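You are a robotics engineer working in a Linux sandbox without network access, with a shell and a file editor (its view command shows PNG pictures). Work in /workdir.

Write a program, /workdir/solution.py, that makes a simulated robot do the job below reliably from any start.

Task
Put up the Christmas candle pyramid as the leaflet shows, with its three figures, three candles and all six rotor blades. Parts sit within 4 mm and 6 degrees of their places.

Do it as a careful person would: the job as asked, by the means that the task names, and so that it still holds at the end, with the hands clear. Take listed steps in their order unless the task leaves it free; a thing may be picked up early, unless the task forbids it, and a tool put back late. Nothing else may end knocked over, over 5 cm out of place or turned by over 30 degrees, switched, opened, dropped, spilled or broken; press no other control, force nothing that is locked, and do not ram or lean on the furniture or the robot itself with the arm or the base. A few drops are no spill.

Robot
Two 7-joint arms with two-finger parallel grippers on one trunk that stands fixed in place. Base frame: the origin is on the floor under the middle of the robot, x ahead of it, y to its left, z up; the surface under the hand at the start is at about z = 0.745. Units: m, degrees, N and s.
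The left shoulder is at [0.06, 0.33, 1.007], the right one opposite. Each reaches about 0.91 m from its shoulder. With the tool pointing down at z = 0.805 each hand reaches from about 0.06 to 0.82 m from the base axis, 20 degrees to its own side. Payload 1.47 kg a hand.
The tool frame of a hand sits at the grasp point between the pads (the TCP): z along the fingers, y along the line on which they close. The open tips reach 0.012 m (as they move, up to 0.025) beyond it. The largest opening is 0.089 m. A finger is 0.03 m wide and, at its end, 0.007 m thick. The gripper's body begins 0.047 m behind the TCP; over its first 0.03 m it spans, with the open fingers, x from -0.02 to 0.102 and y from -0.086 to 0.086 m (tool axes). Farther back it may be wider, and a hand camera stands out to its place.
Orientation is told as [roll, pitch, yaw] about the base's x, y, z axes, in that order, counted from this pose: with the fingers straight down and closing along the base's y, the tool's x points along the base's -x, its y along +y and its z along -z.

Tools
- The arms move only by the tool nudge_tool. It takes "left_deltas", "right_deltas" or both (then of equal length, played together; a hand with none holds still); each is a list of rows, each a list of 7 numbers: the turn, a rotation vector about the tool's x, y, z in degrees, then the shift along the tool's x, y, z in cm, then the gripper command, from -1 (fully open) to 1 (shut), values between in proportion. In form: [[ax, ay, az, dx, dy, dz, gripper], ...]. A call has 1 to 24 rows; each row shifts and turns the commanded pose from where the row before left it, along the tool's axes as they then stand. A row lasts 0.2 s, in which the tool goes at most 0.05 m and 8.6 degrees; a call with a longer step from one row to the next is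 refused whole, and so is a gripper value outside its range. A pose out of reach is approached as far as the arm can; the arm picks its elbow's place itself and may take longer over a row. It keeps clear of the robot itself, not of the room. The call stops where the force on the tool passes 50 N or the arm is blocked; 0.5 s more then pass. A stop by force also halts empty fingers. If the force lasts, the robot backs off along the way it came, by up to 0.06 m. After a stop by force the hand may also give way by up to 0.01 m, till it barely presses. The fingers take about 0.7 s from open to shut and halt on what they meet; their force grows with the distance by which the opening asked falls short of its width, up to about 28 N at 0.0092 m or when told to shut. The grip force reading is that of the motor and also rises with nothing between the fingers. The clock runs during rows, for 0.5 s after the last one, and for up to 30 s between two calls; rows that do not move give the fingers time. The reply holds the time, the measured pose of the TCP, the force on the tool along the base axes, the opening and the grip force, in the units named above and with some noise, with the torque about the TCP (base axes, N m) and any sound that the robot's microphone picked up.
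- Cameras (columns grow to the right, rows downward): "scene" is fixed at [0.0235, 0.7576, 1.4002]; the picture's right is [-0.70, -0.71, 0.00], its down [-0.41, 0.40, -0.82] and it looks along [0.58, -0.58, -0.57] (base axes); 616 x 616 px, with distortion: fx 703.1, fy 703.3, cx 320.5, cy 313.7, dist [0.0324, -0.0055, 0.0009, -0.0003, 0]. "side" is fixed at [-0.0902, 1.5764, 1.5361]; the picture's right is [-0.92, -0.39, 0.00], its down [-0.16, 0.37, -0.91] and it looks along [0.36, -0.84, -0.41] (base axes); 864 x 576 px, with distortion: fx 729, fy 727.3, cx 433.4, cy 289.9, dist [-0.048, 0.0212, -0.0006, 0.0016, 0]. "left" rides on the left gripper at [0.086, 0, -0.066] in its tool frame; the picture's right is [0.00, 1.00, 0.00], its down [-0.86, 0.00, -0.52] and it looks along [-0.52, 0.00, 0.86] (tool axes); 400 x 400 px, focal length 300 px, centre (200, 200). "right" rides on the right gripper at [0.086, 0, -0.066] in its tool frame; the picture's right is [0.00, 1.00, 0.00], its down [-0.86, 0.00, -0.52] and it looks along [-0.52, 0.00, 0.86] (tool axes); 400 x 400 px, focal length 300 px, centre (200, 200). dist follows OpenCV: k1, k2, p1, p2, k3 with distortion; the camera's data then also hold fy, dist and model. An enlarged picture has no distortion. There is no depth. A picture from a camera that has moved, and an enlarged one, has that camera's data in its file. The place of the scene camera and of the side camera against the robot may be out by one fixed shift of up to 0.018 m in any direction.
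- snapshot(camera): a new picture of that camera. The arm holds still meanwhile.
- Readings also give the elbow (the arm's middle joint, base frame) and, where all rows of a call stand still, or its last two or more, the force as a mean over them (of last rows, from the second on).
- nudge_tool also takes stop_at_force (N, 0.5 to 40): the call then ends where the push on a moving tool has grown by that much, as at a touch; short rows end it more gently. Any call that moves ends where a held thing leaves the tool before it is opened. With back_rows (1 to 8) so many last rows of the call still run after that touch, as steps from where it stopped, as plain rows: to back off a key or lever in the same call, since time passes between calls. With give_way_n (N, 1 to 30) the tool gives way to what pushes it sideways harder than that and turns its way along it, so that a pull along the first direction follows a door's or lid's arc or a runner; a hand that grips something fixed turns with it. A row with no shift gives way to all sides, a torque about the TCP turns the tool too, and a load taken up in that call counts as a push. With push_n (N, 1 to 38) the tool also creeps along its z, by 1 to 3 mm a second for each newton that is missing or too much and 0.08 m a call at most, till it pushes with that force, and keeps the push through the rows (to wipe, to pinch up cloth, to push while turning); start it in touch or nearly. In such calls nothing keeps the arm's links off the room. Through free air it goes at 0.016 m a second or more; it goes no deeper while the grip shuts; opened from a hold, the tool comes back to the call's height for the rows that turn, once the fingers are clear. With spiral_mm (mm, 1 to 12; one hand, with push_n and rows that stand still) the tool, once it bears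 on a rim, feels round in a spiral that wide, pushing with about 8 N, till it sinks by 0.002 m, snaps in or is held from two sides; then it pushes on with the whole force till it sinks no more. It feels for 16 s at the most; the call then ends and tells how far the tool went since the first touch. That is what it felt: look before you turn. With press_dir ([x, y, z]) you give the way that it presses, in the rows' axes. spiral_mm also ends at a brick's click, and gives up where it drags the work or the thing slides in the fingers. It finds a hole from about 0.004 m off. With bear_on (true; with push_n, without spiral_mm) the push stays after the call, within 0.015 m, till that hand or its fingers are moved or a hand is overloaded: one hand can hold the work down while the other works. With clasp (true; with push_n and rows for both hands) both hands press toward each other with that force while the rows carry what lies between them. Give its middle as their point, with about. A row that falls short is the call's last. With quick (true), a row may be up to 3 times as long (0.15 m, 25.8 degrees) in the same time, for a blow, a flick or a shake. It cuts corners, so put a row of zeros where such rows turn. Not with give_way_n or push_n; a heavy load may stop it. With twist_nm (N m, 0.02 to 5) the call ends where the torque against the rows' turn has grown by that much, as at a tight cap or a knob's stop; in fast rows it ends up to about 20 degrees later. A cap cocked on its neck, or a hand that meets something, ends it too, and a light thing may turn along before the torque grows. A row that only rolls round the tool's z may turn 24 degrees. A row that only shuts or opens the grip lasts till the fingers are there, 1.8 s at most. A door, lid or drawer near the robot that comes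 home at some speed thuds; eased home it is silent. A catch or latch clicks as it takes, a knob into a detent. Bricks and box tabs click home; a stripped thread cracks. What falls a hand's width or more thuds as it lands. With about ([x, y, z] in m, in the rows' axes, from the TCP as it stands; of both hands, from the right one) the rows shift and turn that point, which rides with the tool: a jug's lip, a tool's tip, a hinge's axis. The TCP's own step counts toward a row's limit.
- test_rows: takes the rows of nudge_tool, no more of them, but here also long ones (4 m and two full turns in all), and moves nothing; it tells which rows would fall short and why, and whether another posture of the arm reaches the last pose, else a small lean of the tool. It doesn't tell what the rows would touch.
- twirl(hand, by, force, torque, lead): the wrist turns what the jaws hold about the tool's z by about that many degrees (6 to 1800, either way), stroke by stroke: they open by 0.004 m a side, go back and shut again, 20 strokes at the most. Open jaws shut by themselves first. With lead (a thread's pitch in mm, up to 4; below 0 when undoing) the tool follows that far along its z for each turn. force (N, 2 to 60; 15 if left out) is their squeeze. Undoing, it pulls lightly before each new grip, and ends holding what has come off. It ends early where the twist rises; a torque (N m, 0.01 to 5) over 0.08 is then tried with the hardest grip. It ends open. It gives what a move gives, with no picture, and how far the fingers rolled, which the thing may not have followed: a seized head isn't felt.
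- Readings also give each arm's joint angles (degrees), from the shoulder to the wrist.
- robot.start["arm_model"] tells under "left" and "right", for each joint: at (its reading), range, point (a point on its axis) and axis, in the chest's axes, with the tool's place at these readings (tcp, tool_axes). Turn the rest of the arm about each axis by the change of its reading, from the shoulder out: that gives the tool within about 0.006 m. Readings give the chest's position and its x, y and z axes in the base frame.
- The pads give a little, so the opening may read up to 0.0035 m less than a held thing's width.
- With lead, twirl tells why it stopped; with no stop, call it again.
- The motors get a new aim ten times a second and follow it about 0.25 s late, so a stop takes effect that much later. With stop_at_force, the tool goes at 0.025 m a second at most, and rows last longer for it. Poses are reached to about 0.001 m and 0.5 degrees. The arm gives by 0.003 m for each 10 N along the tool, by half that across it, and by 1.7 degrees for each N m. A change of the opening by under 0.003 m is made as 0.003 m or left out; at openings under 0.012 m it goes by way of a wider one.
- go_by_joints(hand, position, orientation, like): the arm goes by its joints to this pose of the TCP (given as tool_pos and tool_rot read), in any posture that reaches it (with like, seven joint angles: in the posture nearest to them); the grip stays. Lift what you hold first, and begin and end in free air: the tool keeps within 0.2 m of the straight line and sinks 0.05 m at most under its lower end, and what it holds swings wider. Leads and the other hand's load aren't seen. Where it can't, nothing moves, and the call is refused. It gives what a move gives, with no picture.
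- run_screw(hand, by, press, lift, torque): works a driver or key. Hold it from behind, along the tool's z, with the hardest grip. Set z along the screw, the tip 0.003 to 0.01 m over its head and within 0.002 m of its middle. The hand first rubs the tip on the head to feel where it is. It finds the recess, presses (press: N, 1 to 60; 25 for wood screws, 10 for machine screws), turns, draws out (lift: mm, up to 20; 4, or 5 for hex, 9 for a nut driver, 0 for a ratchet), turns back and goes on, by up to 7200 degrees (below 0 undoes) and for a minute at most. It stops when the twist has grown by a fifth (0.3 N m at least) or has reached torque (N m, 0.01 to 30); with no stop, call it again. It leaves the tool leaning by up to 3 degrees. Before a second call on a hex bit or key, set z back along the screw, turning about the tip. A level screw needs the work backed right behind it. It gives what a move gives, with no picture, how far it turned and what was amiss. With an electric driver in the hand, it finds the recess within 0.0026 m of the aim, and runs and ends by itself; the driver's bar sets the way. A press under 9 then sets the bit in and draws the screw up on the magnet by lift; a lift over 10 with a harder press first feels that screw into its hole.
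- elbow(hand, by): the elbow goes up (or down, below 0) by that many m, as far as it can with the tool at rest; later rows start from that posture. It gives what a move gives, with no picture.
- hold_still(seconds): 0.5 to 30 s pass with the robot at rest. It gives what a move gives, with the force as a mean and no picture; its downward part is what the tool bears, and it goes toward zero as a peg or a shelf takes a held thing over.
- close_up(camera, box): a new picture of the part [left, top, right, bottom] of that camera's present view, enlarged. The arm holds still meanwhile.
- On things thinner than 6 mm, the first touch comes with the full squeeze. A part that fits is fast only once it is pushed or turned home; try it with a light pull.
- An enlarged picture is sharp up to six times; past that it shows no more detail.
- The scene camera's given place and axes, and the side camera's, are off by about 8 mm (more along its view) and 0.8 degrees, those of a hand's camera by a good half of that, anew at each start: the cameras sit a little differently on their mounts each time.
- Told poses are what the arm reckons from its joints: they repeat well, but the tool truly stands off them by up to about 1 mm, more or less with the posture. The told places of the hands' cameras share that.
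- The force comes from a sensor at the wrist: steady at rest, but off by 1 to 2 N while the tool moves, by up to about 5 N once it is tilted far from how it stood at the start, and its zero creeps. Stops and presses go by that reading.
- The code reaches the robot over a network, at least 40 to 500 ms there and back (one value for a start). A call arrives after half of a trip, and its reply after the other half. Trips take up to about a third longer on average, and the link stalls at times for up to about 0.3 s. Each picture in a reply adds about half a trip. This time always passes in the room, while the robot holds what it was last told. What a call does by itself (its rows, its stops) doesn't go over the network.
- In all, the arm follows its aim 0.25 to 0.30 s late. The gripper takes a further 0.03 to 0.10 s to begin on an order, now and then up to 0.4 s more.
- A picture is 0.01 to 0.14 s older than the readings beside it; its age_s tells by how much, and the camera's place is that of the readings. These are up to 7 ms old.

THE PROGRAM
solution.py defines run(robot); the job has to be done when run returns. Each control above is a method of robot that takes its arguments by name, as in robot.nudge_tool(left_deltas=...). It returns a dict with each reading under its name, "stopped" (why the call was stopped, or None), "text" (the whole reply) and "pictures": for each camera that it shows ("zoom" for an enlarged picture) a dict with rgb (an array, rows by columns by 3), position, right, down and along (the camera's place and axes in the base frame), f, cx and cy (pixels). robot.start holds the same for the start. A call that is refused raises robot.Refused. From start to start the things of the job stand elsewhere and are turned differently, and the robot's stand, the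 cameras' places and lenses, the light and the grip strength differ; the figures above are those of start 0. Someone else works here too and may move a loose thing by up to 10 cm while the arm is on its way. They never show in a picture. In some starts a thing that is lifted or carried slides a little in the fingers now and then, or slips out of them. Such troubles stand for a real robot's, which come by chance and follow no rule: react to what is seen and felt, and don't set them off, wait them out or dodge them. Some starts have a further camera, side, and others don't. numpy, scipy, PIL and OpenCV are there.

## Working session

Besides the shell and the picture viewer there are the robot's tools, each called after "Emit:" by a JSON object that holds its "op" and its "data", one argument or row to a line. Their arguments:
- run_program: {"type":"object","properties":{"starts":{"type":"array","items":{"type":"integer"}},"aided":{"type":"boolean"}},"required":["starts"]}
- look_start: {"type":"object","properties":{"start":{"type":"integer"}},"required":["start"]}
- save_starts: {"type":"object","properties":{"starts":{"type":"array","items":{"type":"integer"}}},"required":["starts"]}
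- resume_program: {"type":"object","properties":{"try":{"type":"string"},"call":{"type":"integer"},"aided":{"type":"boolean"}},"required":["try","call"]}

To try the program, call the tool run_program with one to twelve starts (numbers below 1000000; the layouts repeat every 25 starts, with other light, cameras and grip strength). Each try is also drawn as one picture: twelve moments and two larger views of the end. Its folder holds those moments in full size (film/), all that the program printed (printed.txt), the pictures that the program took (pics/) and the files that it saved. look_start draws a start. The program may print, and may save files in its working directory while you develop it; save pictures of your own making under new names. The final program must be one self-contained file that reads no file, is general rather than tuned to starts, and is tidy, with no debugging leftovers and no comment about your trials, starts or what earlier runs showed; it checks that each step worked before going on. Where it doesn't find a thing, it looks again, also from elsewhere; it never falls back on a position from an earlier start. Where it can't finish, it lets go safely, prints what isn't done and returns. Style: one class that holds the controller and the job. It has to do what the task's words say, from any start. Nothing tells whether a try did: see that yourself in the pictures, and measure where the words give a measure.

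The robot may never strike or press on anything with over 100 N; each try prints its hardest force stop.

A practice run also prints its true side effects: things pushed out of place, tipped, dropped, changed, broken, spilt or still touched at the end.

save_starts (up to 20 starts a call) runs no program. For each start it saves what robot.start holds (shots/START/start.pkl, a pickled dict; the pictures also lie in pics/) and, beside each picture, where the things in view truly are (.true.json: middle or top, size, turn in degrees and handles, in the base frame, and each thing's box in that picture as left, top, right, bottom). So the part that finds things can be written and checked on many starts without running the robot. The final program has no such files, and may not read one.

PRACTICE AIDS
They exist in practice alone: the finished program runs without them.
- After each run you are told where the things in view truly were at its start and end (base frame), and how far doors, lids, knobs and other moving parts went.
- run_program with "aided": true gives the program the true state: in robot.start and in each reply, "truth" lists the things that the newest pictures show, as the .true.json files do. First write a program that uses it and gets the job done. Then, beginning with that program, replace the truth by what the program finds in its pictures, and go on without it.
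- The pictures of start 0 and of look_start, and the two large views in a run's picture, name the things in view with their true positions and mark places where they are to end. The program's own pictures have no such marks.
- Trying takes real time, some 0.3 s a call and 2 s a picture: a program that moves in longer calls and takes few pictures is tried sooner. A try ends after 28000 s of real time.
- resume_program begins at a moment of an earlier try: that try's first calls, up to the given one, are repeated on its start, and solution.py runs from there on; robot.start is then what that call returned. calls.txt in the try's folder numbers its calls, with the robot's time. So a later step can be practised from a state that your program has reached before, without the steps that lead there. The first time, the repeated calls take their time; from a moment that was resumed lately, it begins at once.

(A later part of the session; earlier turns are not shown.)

View /workdir/tmp/b.png

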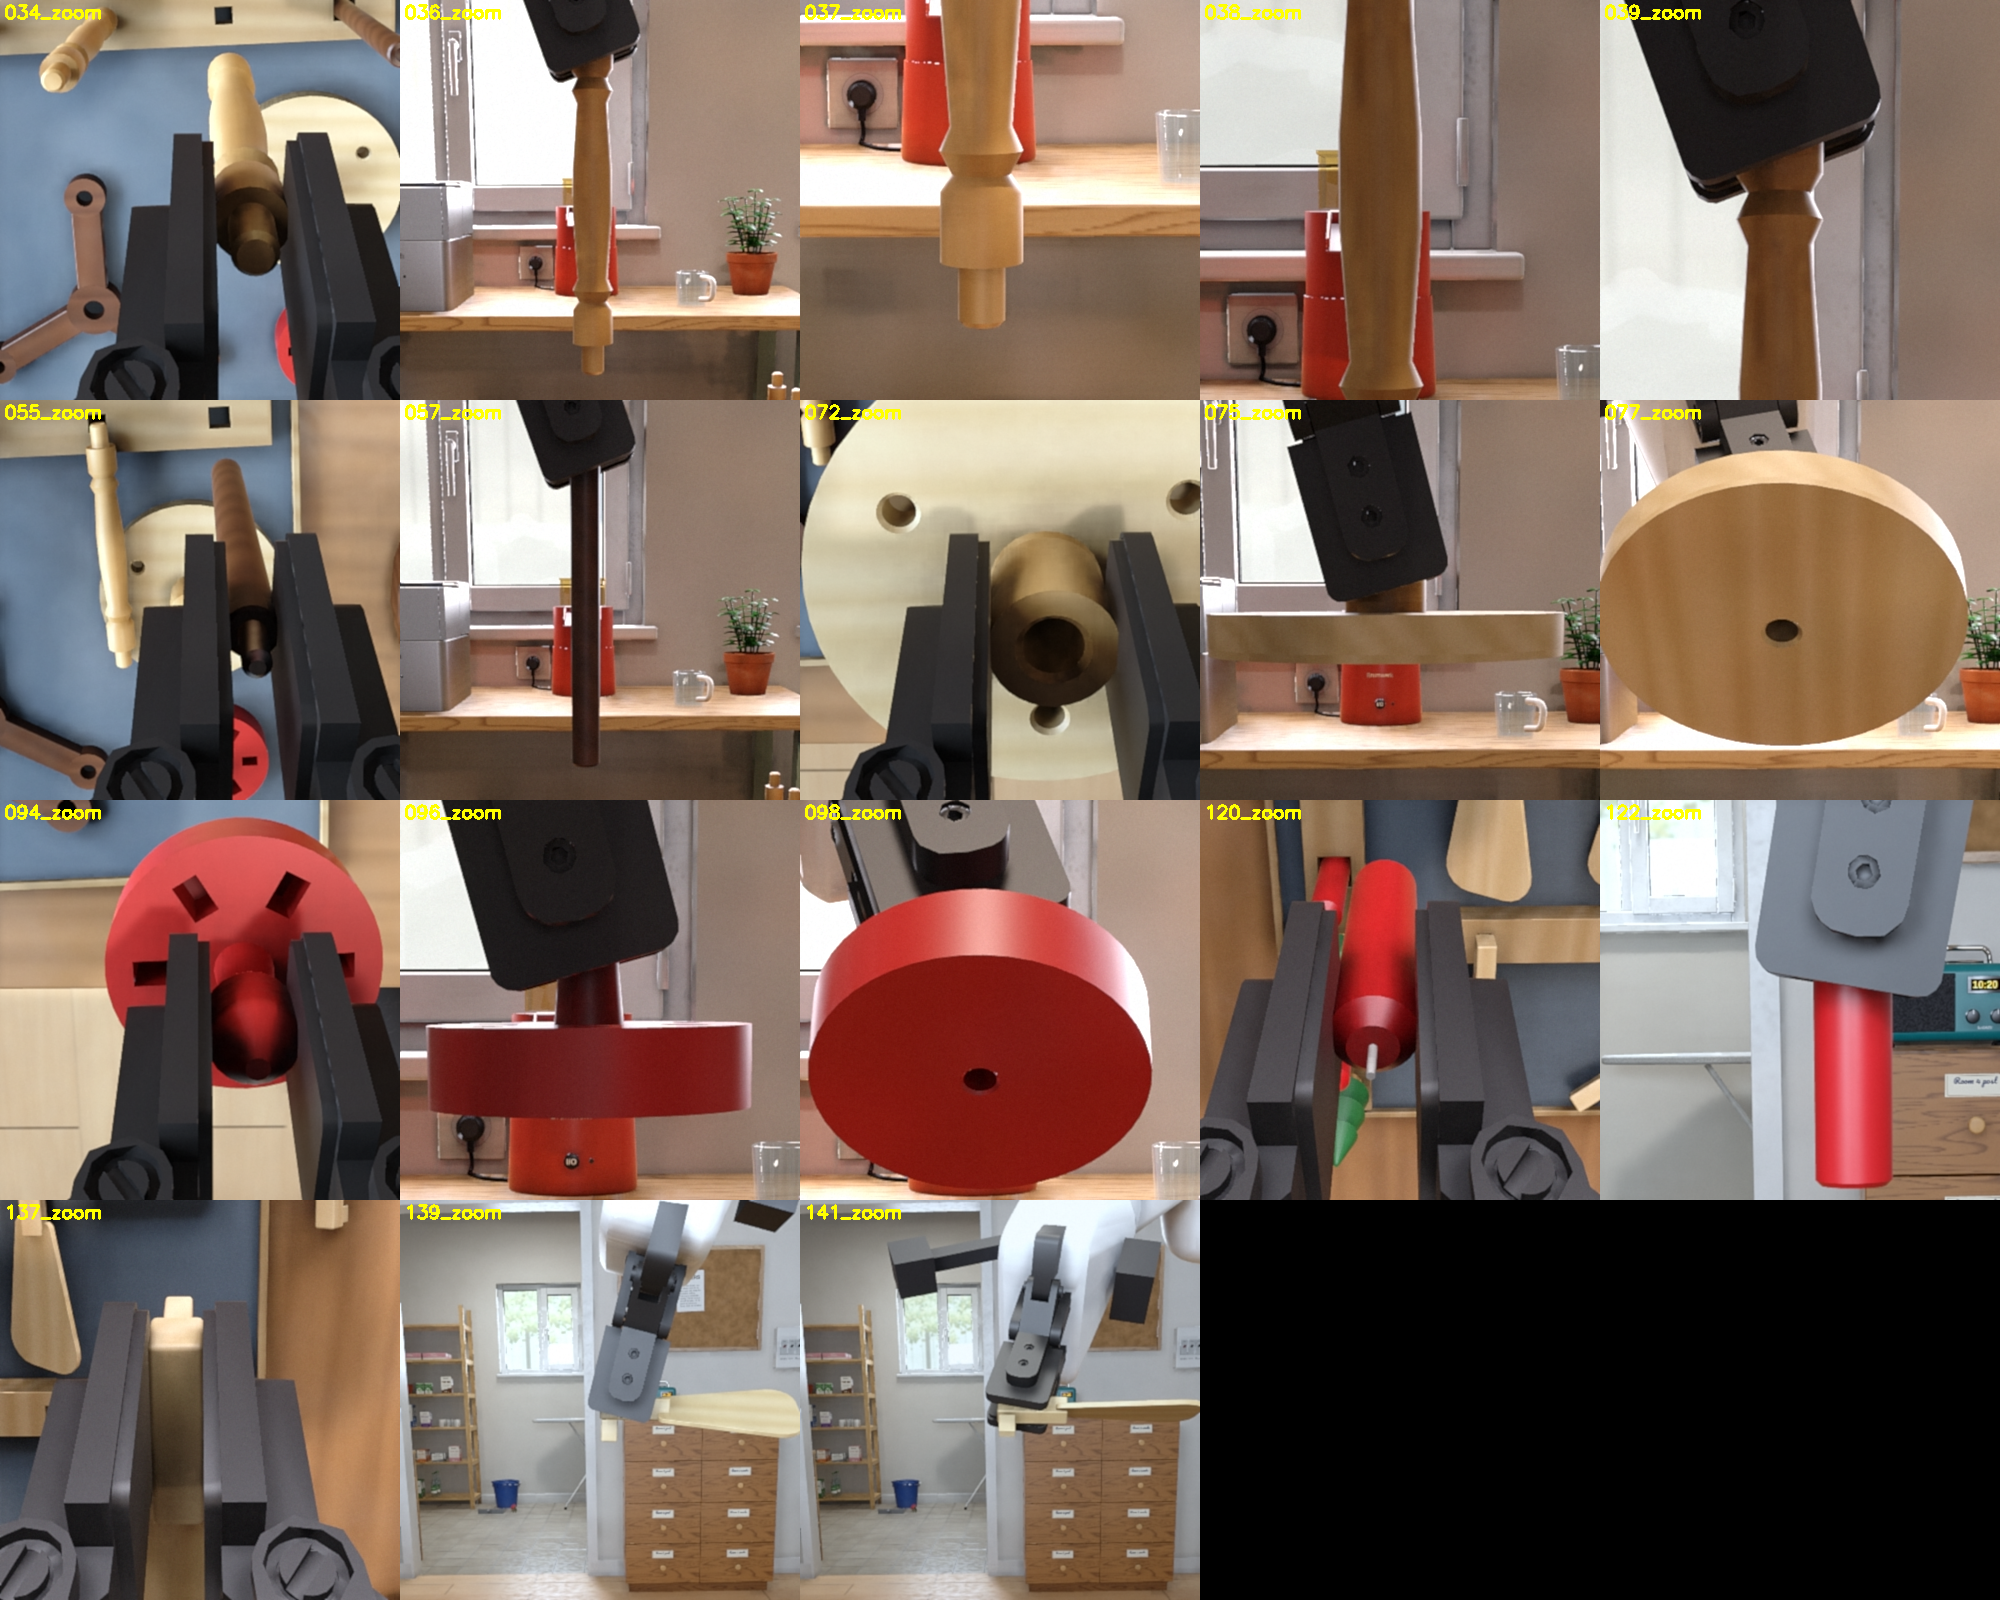

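```bash
cd /workdir; ls; ls tmp src runs 2>/dev/null; cat src/a_geo.py
```

```text
pics
runs
shots
solution.py
src
start0
tmp
runs:
002_start1
004_start0
005_start0
006_start0
007_start0
008_start0
009_start0
010_start20

src:
a_geo.py

tmp:
a.png
b.png
base.py
cal1.pkl
cal1.py
cal2.py
cal3.py
dim_fir.pkl
dim_hub.pkl
dim_pillar.pkl
dim_plinth.pkl
dim_shaft.pkl
dim_snow.pkl
dim_turntable.pkl
dim_yoke.pkl
e1.py
e2.py
e3.py
e4.py
kin.py
mont.py
off.py
"""Puts up the candle pyramid in the leaflet's order, guided by the two hand cameras."""
from itertools import product
from types import SimpleNamespace as Record

import cv2
import numpy as np
from scipy.spatial.transform import Rotation

MM = 1e-3
UP = np.array([0.0, 0.0, 1.0])


# ---------------------------------------------------------------- poses (4 x 4 matrices)

def shift(x=0.0, y=0.0, z=0.0):
    pose = np.eye(4)
    pose[:3, 3] = x, y, z
    return pose


def turn(axis, degrees):
    pose = np.eye(4)
    pose[:3, :3] = Rotation.from_rotvec(np.radians(degrees) * np.eye(3)["xyz".index(axis)]).as_matrix()
    return pose


def screw(step):
    """The pose made of a shift (first three numbers) and a rotation vector (last three)."""
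    pose = shift(*step[:3])
    pose[:3, :3] = Rotation.from_rotvec(step[3:]).as_matrix()
    return pose


def inverse(pose):
    return np.linalg.inv(pose)


def apply(pose, points):
    return points @ np.swapaxes(pose[..., :3, :3], -1, -2) + (
        pose[:3, 3] if pose.ndim == 2 else pose[..., None, :3, 3])


def norm(vectors):
    return np.linalg.norm(vectors, axis=-1)


def unit(vectors):
    return vectors / np.maximum(norm(vectors), 1e-12)[..., None]


def angle_between(a, b):
    return np.degrees(np.arccos(np.clip(np.sum(unit(a) * unit(b), -1), -1, 1)))


def heading(vector):
    return np.degrees(np.arctan2(vector[..., 1], vector[..., 0]))


def polar(radius, degrees):
    return radius * np.array([np.cos(np.radians(degrees)), np.sin(np.radians(degrees)), 0.0])


# ---------------------------------------------------------------- solids (given in mm)

def distance_field(outline):
    """Signed distance to a plane polygon, as a function of two coordinate arrays."""
    cell = max(0.06 * MM, np.ptp(outline, axis=0).max() / 700)
    low = outline.min(0) - 12 * MM
    size = np.ceil((outline.max(0) + 12 * MM - low) / cell).astype(int)
    inside = np.zeros(size[::-1], np.uint8)
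    cv2.fillPoly(inside, [np.round((outline - low) / cell * 16).astype(np.int32)], 1, shift=4)
    field = cell * (cv2.distanceTransform(1 - inside, cv2.DIST_L2, 5)
                    - np.maximum(cv2.distanceTransform(inside, cv2.DIST_L2, 5) - 1, 0))

    def distance(a, b):
        i, j = (a - low[0]) / cell, (b - low[1]) / cell
        near_i, near_j = np.clip(i, 0, size[0] - 1), np.clip(j, 0, size[1] - 1)
        return (field[(near_j + 0.5).astype(int), (near_i + 0.5).astype(int)]
                + cell * np.maximum(np.abs(i - near_i), np.abs(j - near_j)))
    return distance


def along(a, b, spacing):
    count = max(1, int(round(norm(b - a) / spacing)))
    return a + (b - a) * ((np.arange(count) + 0.5) / count)[:, None]


def edge_rows(points, tangent, face_a, face_b):
    """Edge samples: place, direction and the two faces' normals (zero for a sharp edge)."""
    rows = np.stack(np.broadcast_arrays(points, tangent, face_a, face_b), -2).reshape(-1, 4, 3).copy()
    rows[angle_between(rows[:, 2], rows[:, 3]) > 32, 2:] = 0
    return rows


def lathe(profile, colour, pose=np.eye(4), spacing=MM):
    """A turned solid; its profile of (radius, height) runs from the axis round the outside back to it."""
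    profile = np.array(profile, float) * MM
    field = distance_field(np.vstack([profile, profile[::-1] * [-1, 1]]))
    ways = unit(np.diff(profile, axis=0))
    normals = ways[:, ::-1] * [1, -1]

    def sweep(flat, angles):
        flat = np.reshape(flat, (-1, 1, 2))
        return np.stack(np.broadcast_arrays(flat[..., 0] * np.cos(angles), flat[..., 0] * np.sin(angles),
                                            flat[..., 1]), -1)

    def ring(radius, gap):
        return np.linspace(0, 2 * np.pi, max(8, int(2 * np.pi * radius / gap)), endpoint=False)

    edges, skin, meridians = [], [], np.radians(np.arange(0, 360, 6.0))
    for i, (a, b) in enumerate(zip(profile, profile[1:])):
        if i:
            angles = ring(a[0], spacing)
            edges.append(edge_rows(sweep(a, angles), sweep([1, 0], angles + np.pi / 2),
                                   sweep(normals[i - 1], angles), sweep(normals[i], angles)))
        if abs(normals[i, 0]) > 0.1:
            edges.append(edge_rows(sweep(along(a, b, spacing), meridians), sweep(ways[i], meridians),
                                   sweep(normals[i], meridians - np.radians(3)),
                                   sweep(normals[i], meridians + np.radians(3))))
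        skin += [sweep(p, ring(p[0], 2 * spacing))[0] for p in np.vstack([a, along(a, b, 2 * spacing)])]
    return solid(edges, skin, lambda p: field(np.hypot(p[..., 0], p[..., 1]), p[..., 2]), colour, pose)


def prism(outline, low, high, colour, pose=np.eye(4), spacing=MM):
    """A counter-clockwise outline, drawn out along z."""
    field = distance_field(np.array(outline, float) * MM)
    corners = np.pad(np.array(outline, float) * MM, ((0, 0), (0, 1)))
    low, high = low * MM, high * MM
    ways = unit(np.roll(corners, -1, 0) - corners)
    normals = np.cross(ways, UP)
    edges, skin = [], []
    for i, (a, b) in enumerate(zip(corners, np.roll(corners, -1, 0))):
        for z, face in ((low, -UP), (high, UP)):
            edges.append(edge_rows(along(a, b, spacing) + z * UP, ways[i], normals[i], face))
        edges.append(edge_rows(along(a + low * UP, a + high * UP, spacing), UP, normals[i - 1], normals[i]))
        skin += [np.vstack([a, along(a, b, 2 * spacing)]) + z * UP
                 for z in np.linspace(low, high, 2 + int((high - low) / (2.5 * spacing)))]
    x, y = np.meshgrid(*[np.arange(a, b, 2 * spacing) for a, b in zip(corners.min(0)[:2], corners.max(0))])
    x, y = x[field(x, y) < 0], y[field(x, y) < 0]
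    skin += [np.stack([x, y, np.full_like(x, z)], -1) for z in (low, high)]

    def distance(p):
        flat, tall = field(p[..., 0], p[..., 1]), np.maximum(low - p[..., 2], p[..., 2] - high)
        return np.hypot(np.maximum(flat, 0), np.maximum(tall, 0)) + np.minimum(np.maximum(flat, tall), 0)
    return solid(edges, skin, distance, colour, pose)


def solid(edges, skin, distance, colour, pose):
    edges, back = np.vstack(edges) @ pose[:3, :3].T, inverse(pose)
    edges[:, 0] += pose[:3, 3]
    return Record(edges=edges, skin=apply(pose, np.vstack(skin)), colour=colour,
                  distance=lambda p: distance(apply(back, p)))


def rounded(corners, radii):
    """An outline with its corners rounded off."""
    corners, outline = np.array(corners, float), []
    for a, b, c, radius in zip(np.roll(corners, 1, 0), corners, np.roll(corners, -1, 0), radii):
        back, on = unit(a - b), unit(c - b)
        half = np.radians(angle_between(back, on)) / 2
        middle = b + unit(back + on) * radius / np.sin(half)
        first = heading(b + back * radius / np.tan(half) - middle)
        outline += [middle + polar(radius, first + step)[:2]
                    for step in np.linspace(0, 180 - 2 * np.degrees(half), 6)] if radius else [b]
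    return outline


def box(x0, x1, y0, y1):
    return [(x0, y0), (x1, y0), (x1, y1), (x0, y1)]


def body(solids, holes=()):
    """Solids joined into one rigid body, less its holes."""
    def distance(p):
        depth = np.min([s.distance(p) for s in solids], 0)
        return np.max([depth] + [-h.distance(p) for h in holes], 0)

    edges = np.vstack([s.edges for s in (*solids, *holes)])
    skin = np.vstack([s.skin for s in solids])
    colours = np.concatenate([[s.colour] * len(s.skin) for s in solids])
    bare = np.abs(distance(skin)) < 0.3 * MM
    middle = (skin.min(0) + skin.max(0)) / 2
    return Record(edges=edges[np.abs(distance(edges[:, 0])) < 0.3 * MM], skin=skin[bare], colours=colours[bare],
                  distance=distance, middle=middle, radius=norm(skin - middle).max())


# ---------------------------------------------------------------- pictures

def project(view, points):
    local = apply(inverse(view.pose), points)
    return view.f * local[..., :2] / np.maximum(local[..., 2:], 1e-3) + view.centre


def sample(image, pixels):
    """Interpolated image values at an array of (column, row)."""
    flat = pixels.reshape(-1, 2).astype(np.float32)
    grid = np.resize(flat, (-(-len(flat) // 1024), 1024, 2))
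    values = cv2.remap(image, grid, None, cv2.INTER_LINEAR, borderMode=cv2.BORDER_REPLICATE)
    return values.reshape(-1, *image.shape[2:])[:len(flat)].reshape(pixels.shape[:-1] + image.shape[2:])


def framed(view, pixels, margin=2):
    return np.all((pixels > margin) & (pixels < np.array(view.rgb.shape[1::-1]) - 1 - margin), -1)


def hidden(points, eye, bodies):
    """Which points the (shape, pose) bodies hide from the eye."""
    covered = np.zeros(len(points), bool)
    for shape, pose in bodies:
        start, end = apply(inverse(pose), points), apply(inverse(pose), eye)
        way = unit(end - start)
        nearest = np.sum((shape.middle - start) * way, 1)
        chord = np.sqrt(np.maximum(shape.radius ** 2 - norm(start + nearest[:, None] * way - shape.middle) ** 2, 0))
        gone, last = np.maximum(nearest - chord, 0.8 * MM), np.minimum(nearest + chord, norm(end - start))
        live = np.flatnonzero(~covered & (gone < last))
        while len(live):
            depth = shape.distance(start[live] + gone[live, None] * way[live])
            covered[live] = depth < -0.1 * MM
            gone[live] += np.maximum(depth, 0.8 * MM)
            live = live[~covered[live] & (gone[live] < last[live])]
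    return covered


def visible_edges(view, shape, pose, others, most):
    """Points and directions of the edges of a body that the view should show."""
    eye = view.pose[:3, 3]
    sight = apply(inverse(pose), eye) - shape.edges[:, 0]
    edges = shape.edges[np.sum(shape.edges[:, 2] * sight, 1) * np.sum(shape.edges[:, 3] * sight, 1) <= 0]
    points, ways = apply(pose, edges[:, 0]), edges[:, 1] @ pose[:3, :3].T
    # Edges that run away from the camera are foreshortened, and thinned out to match.
    luck = np.random.default_rng(0).random(len(points))
    keep = np.flatnonzero(framed(view, project(view, points))
                          & (luck < 1.2 * norm(np.cross(ways, unit(eye - points)))))
    keep = keep[np.linspace(0, len(keep) - 1, min(len(keep), most)).astype(int)]
    keep = keep[~hidden(points[keep], eye, [(shape, pose), *view.hand, *others])]
    return points[keep], ways[keep]


def edge_strength(view, pixels, normals, reach):
    """How clearly an edge runs through each pixel offset along each normal (0 to 1)."""
    offsets = np.arange(-reach - 1, reach + 1.01, 0.5)
    lines = pixels[:, None] + offsets[:, None] * normals[:, None]
    aside = (normals[:, ::-1] * [1.5, -1.5])[:, None]
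    left, middle, right = (sample(view.tone, lines + k * aside) for k in (-1, 0, 1))
    across = norm((left + middle + right)[:, 4:] - (left + middle + right)[:, :-4]) / 3
    strength = np.maximum(across - norm(left - right)[:, 2:-2], 0)
    around = cv2.dilate(across, np.ones((1, 5), np.uint8))
    clear = strength ** 2 / (strength ** 2 + 0.05 ** 2)
    return clear * (across / np.maximum(around, 1e-6)) ** 12 * framed(view, lines[:, 2:-2], 0)


def fit(views, shape, pose, spread, others=(), search=True):
    """Moves a body until its edges lie on those in the views.

    spread gives how far it may be off: along, then about, the axes of a frame at its middle
    (m and degrees), optionally followed by that frame. Returns the pose and the share of its
    edges that the pictures confirm.
    """
    frame = spread[6] if len(spread) > 6 else shift(*apply(pose, shape.middle))
    scale = np.r_[spread[:3], np.radians(spread[3:6])]
    start, total, support, count = pose, np.zeros(6), 0.0, 0
    for stage, widths in enumerate(((2.5, 1.8, 1.3), (1.8, 1.3, 1.0, 0.8), (1.0, 0.8, 0.8))):
        slopes, tables = [], []
        for view in views:
            points, ways = visible_edges(view, shape, pose, others, 500)
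            if len(points):
                pixels = project(view, points)
                normals = unit(project(view, points + 1e-4 * ways) - pixels)[:, ::-1] * [1, -1]
                moved = [apply(frame @ screw(step) @ inverse(frame), points) for step in np.diag(scale) / 100]
                slopes.append(np.stack([np.sum((project(view, p) - pixels) * normals, 1) for p in moved], 1) * 100)
                tables.append((view, pixels, normals))
        count = sum(map(len, slopes))
        if count < 25:
            return start, 0.0
        slope = np.vstack(slopes)
        reach = int(np.clip(2 * np.percentile(norm(slope), 80), 6, 90)) if search and not stage else 6
        table = np.vstack([edge_strength(*entry, reach) for entry in tables])
        offsets = np.arange(-reach, reach + 0.01, 0.5)
        step = best_guess(table, slope, reach) if search and not stage else np.zeros(6)
        for width in np.repeat(widths, 2):
            pull = table * np.exp(-0.5 * ((offsets - (slope @ step)[:, None]) / width) ** 2)
            mass = pull.sum(1)
            weighted = slope.T * (mass / (mass + 0.5) / (12 * width ** 2))
            step = np.linalg.solve(weighted @ slope + np.eye(6),
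                                   weighted @ (pull @ offsets / np.maximum(mass, 1e-9)) - total)
        total += step
        pose = frame @ screw(step * scale) @ inverse(frame) @ pose
        support = (table * (np.abs(offsets - (slope @ step)[:, None]) < 1.1)).max(1).mean()
    return pose, support * min(1.0, count / 80)


def best_guess(table, slope, reach):
    """A random search, coarse to fine, for the step that puts most edges on strong ones."""
    luck = np.random.default_rng(0)
    some = np.linspace(0, len(table) - 1, min(len(table), 220)).astype(int)
    table, slope = table[some], slope[some]
    best, scatter = np.zeros((1, 6)), 1.0
    axes, gains = np.linalg.svd(slope / np.sqrt(len(slope)), full_matrices=False)[:0:-1]
    for width in np.geomspace(max(reach / 9, 1.5), 1.2, 5):
        size = 2 * int(width * 1.5) + 1
        smooth = cv2.GaussianBlur(cv2.dilate(table, np.ones((1, size), np.uint8)), (0, 0), width * 1.4, sigmaY=0.01)
        smooth = np.pad(smooth, ((0, 0), (1, 1)))
        noise = luck.normal(size=(4000, 6)) * (scatter if len(best) == 1 else np.minimum(0.6, 1.2 * width / (gains + 1e-9)))
        steps = np.vstack([best, best[luck.integers(len(best), size=len(noise))] + noise @ axes])
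        columns = np.clip(2 * (steps @ slope.T + reach) + 1.5, 0, smooth.shape[1] - 1).astype(int)
        score = smooth[np.arange(len(smooth)), columns].mean(1) - 0.006 * np.sum(steps ** 2, 1)
        best = steps[np.argsort(-score)[:25]]
    return best[0]
```

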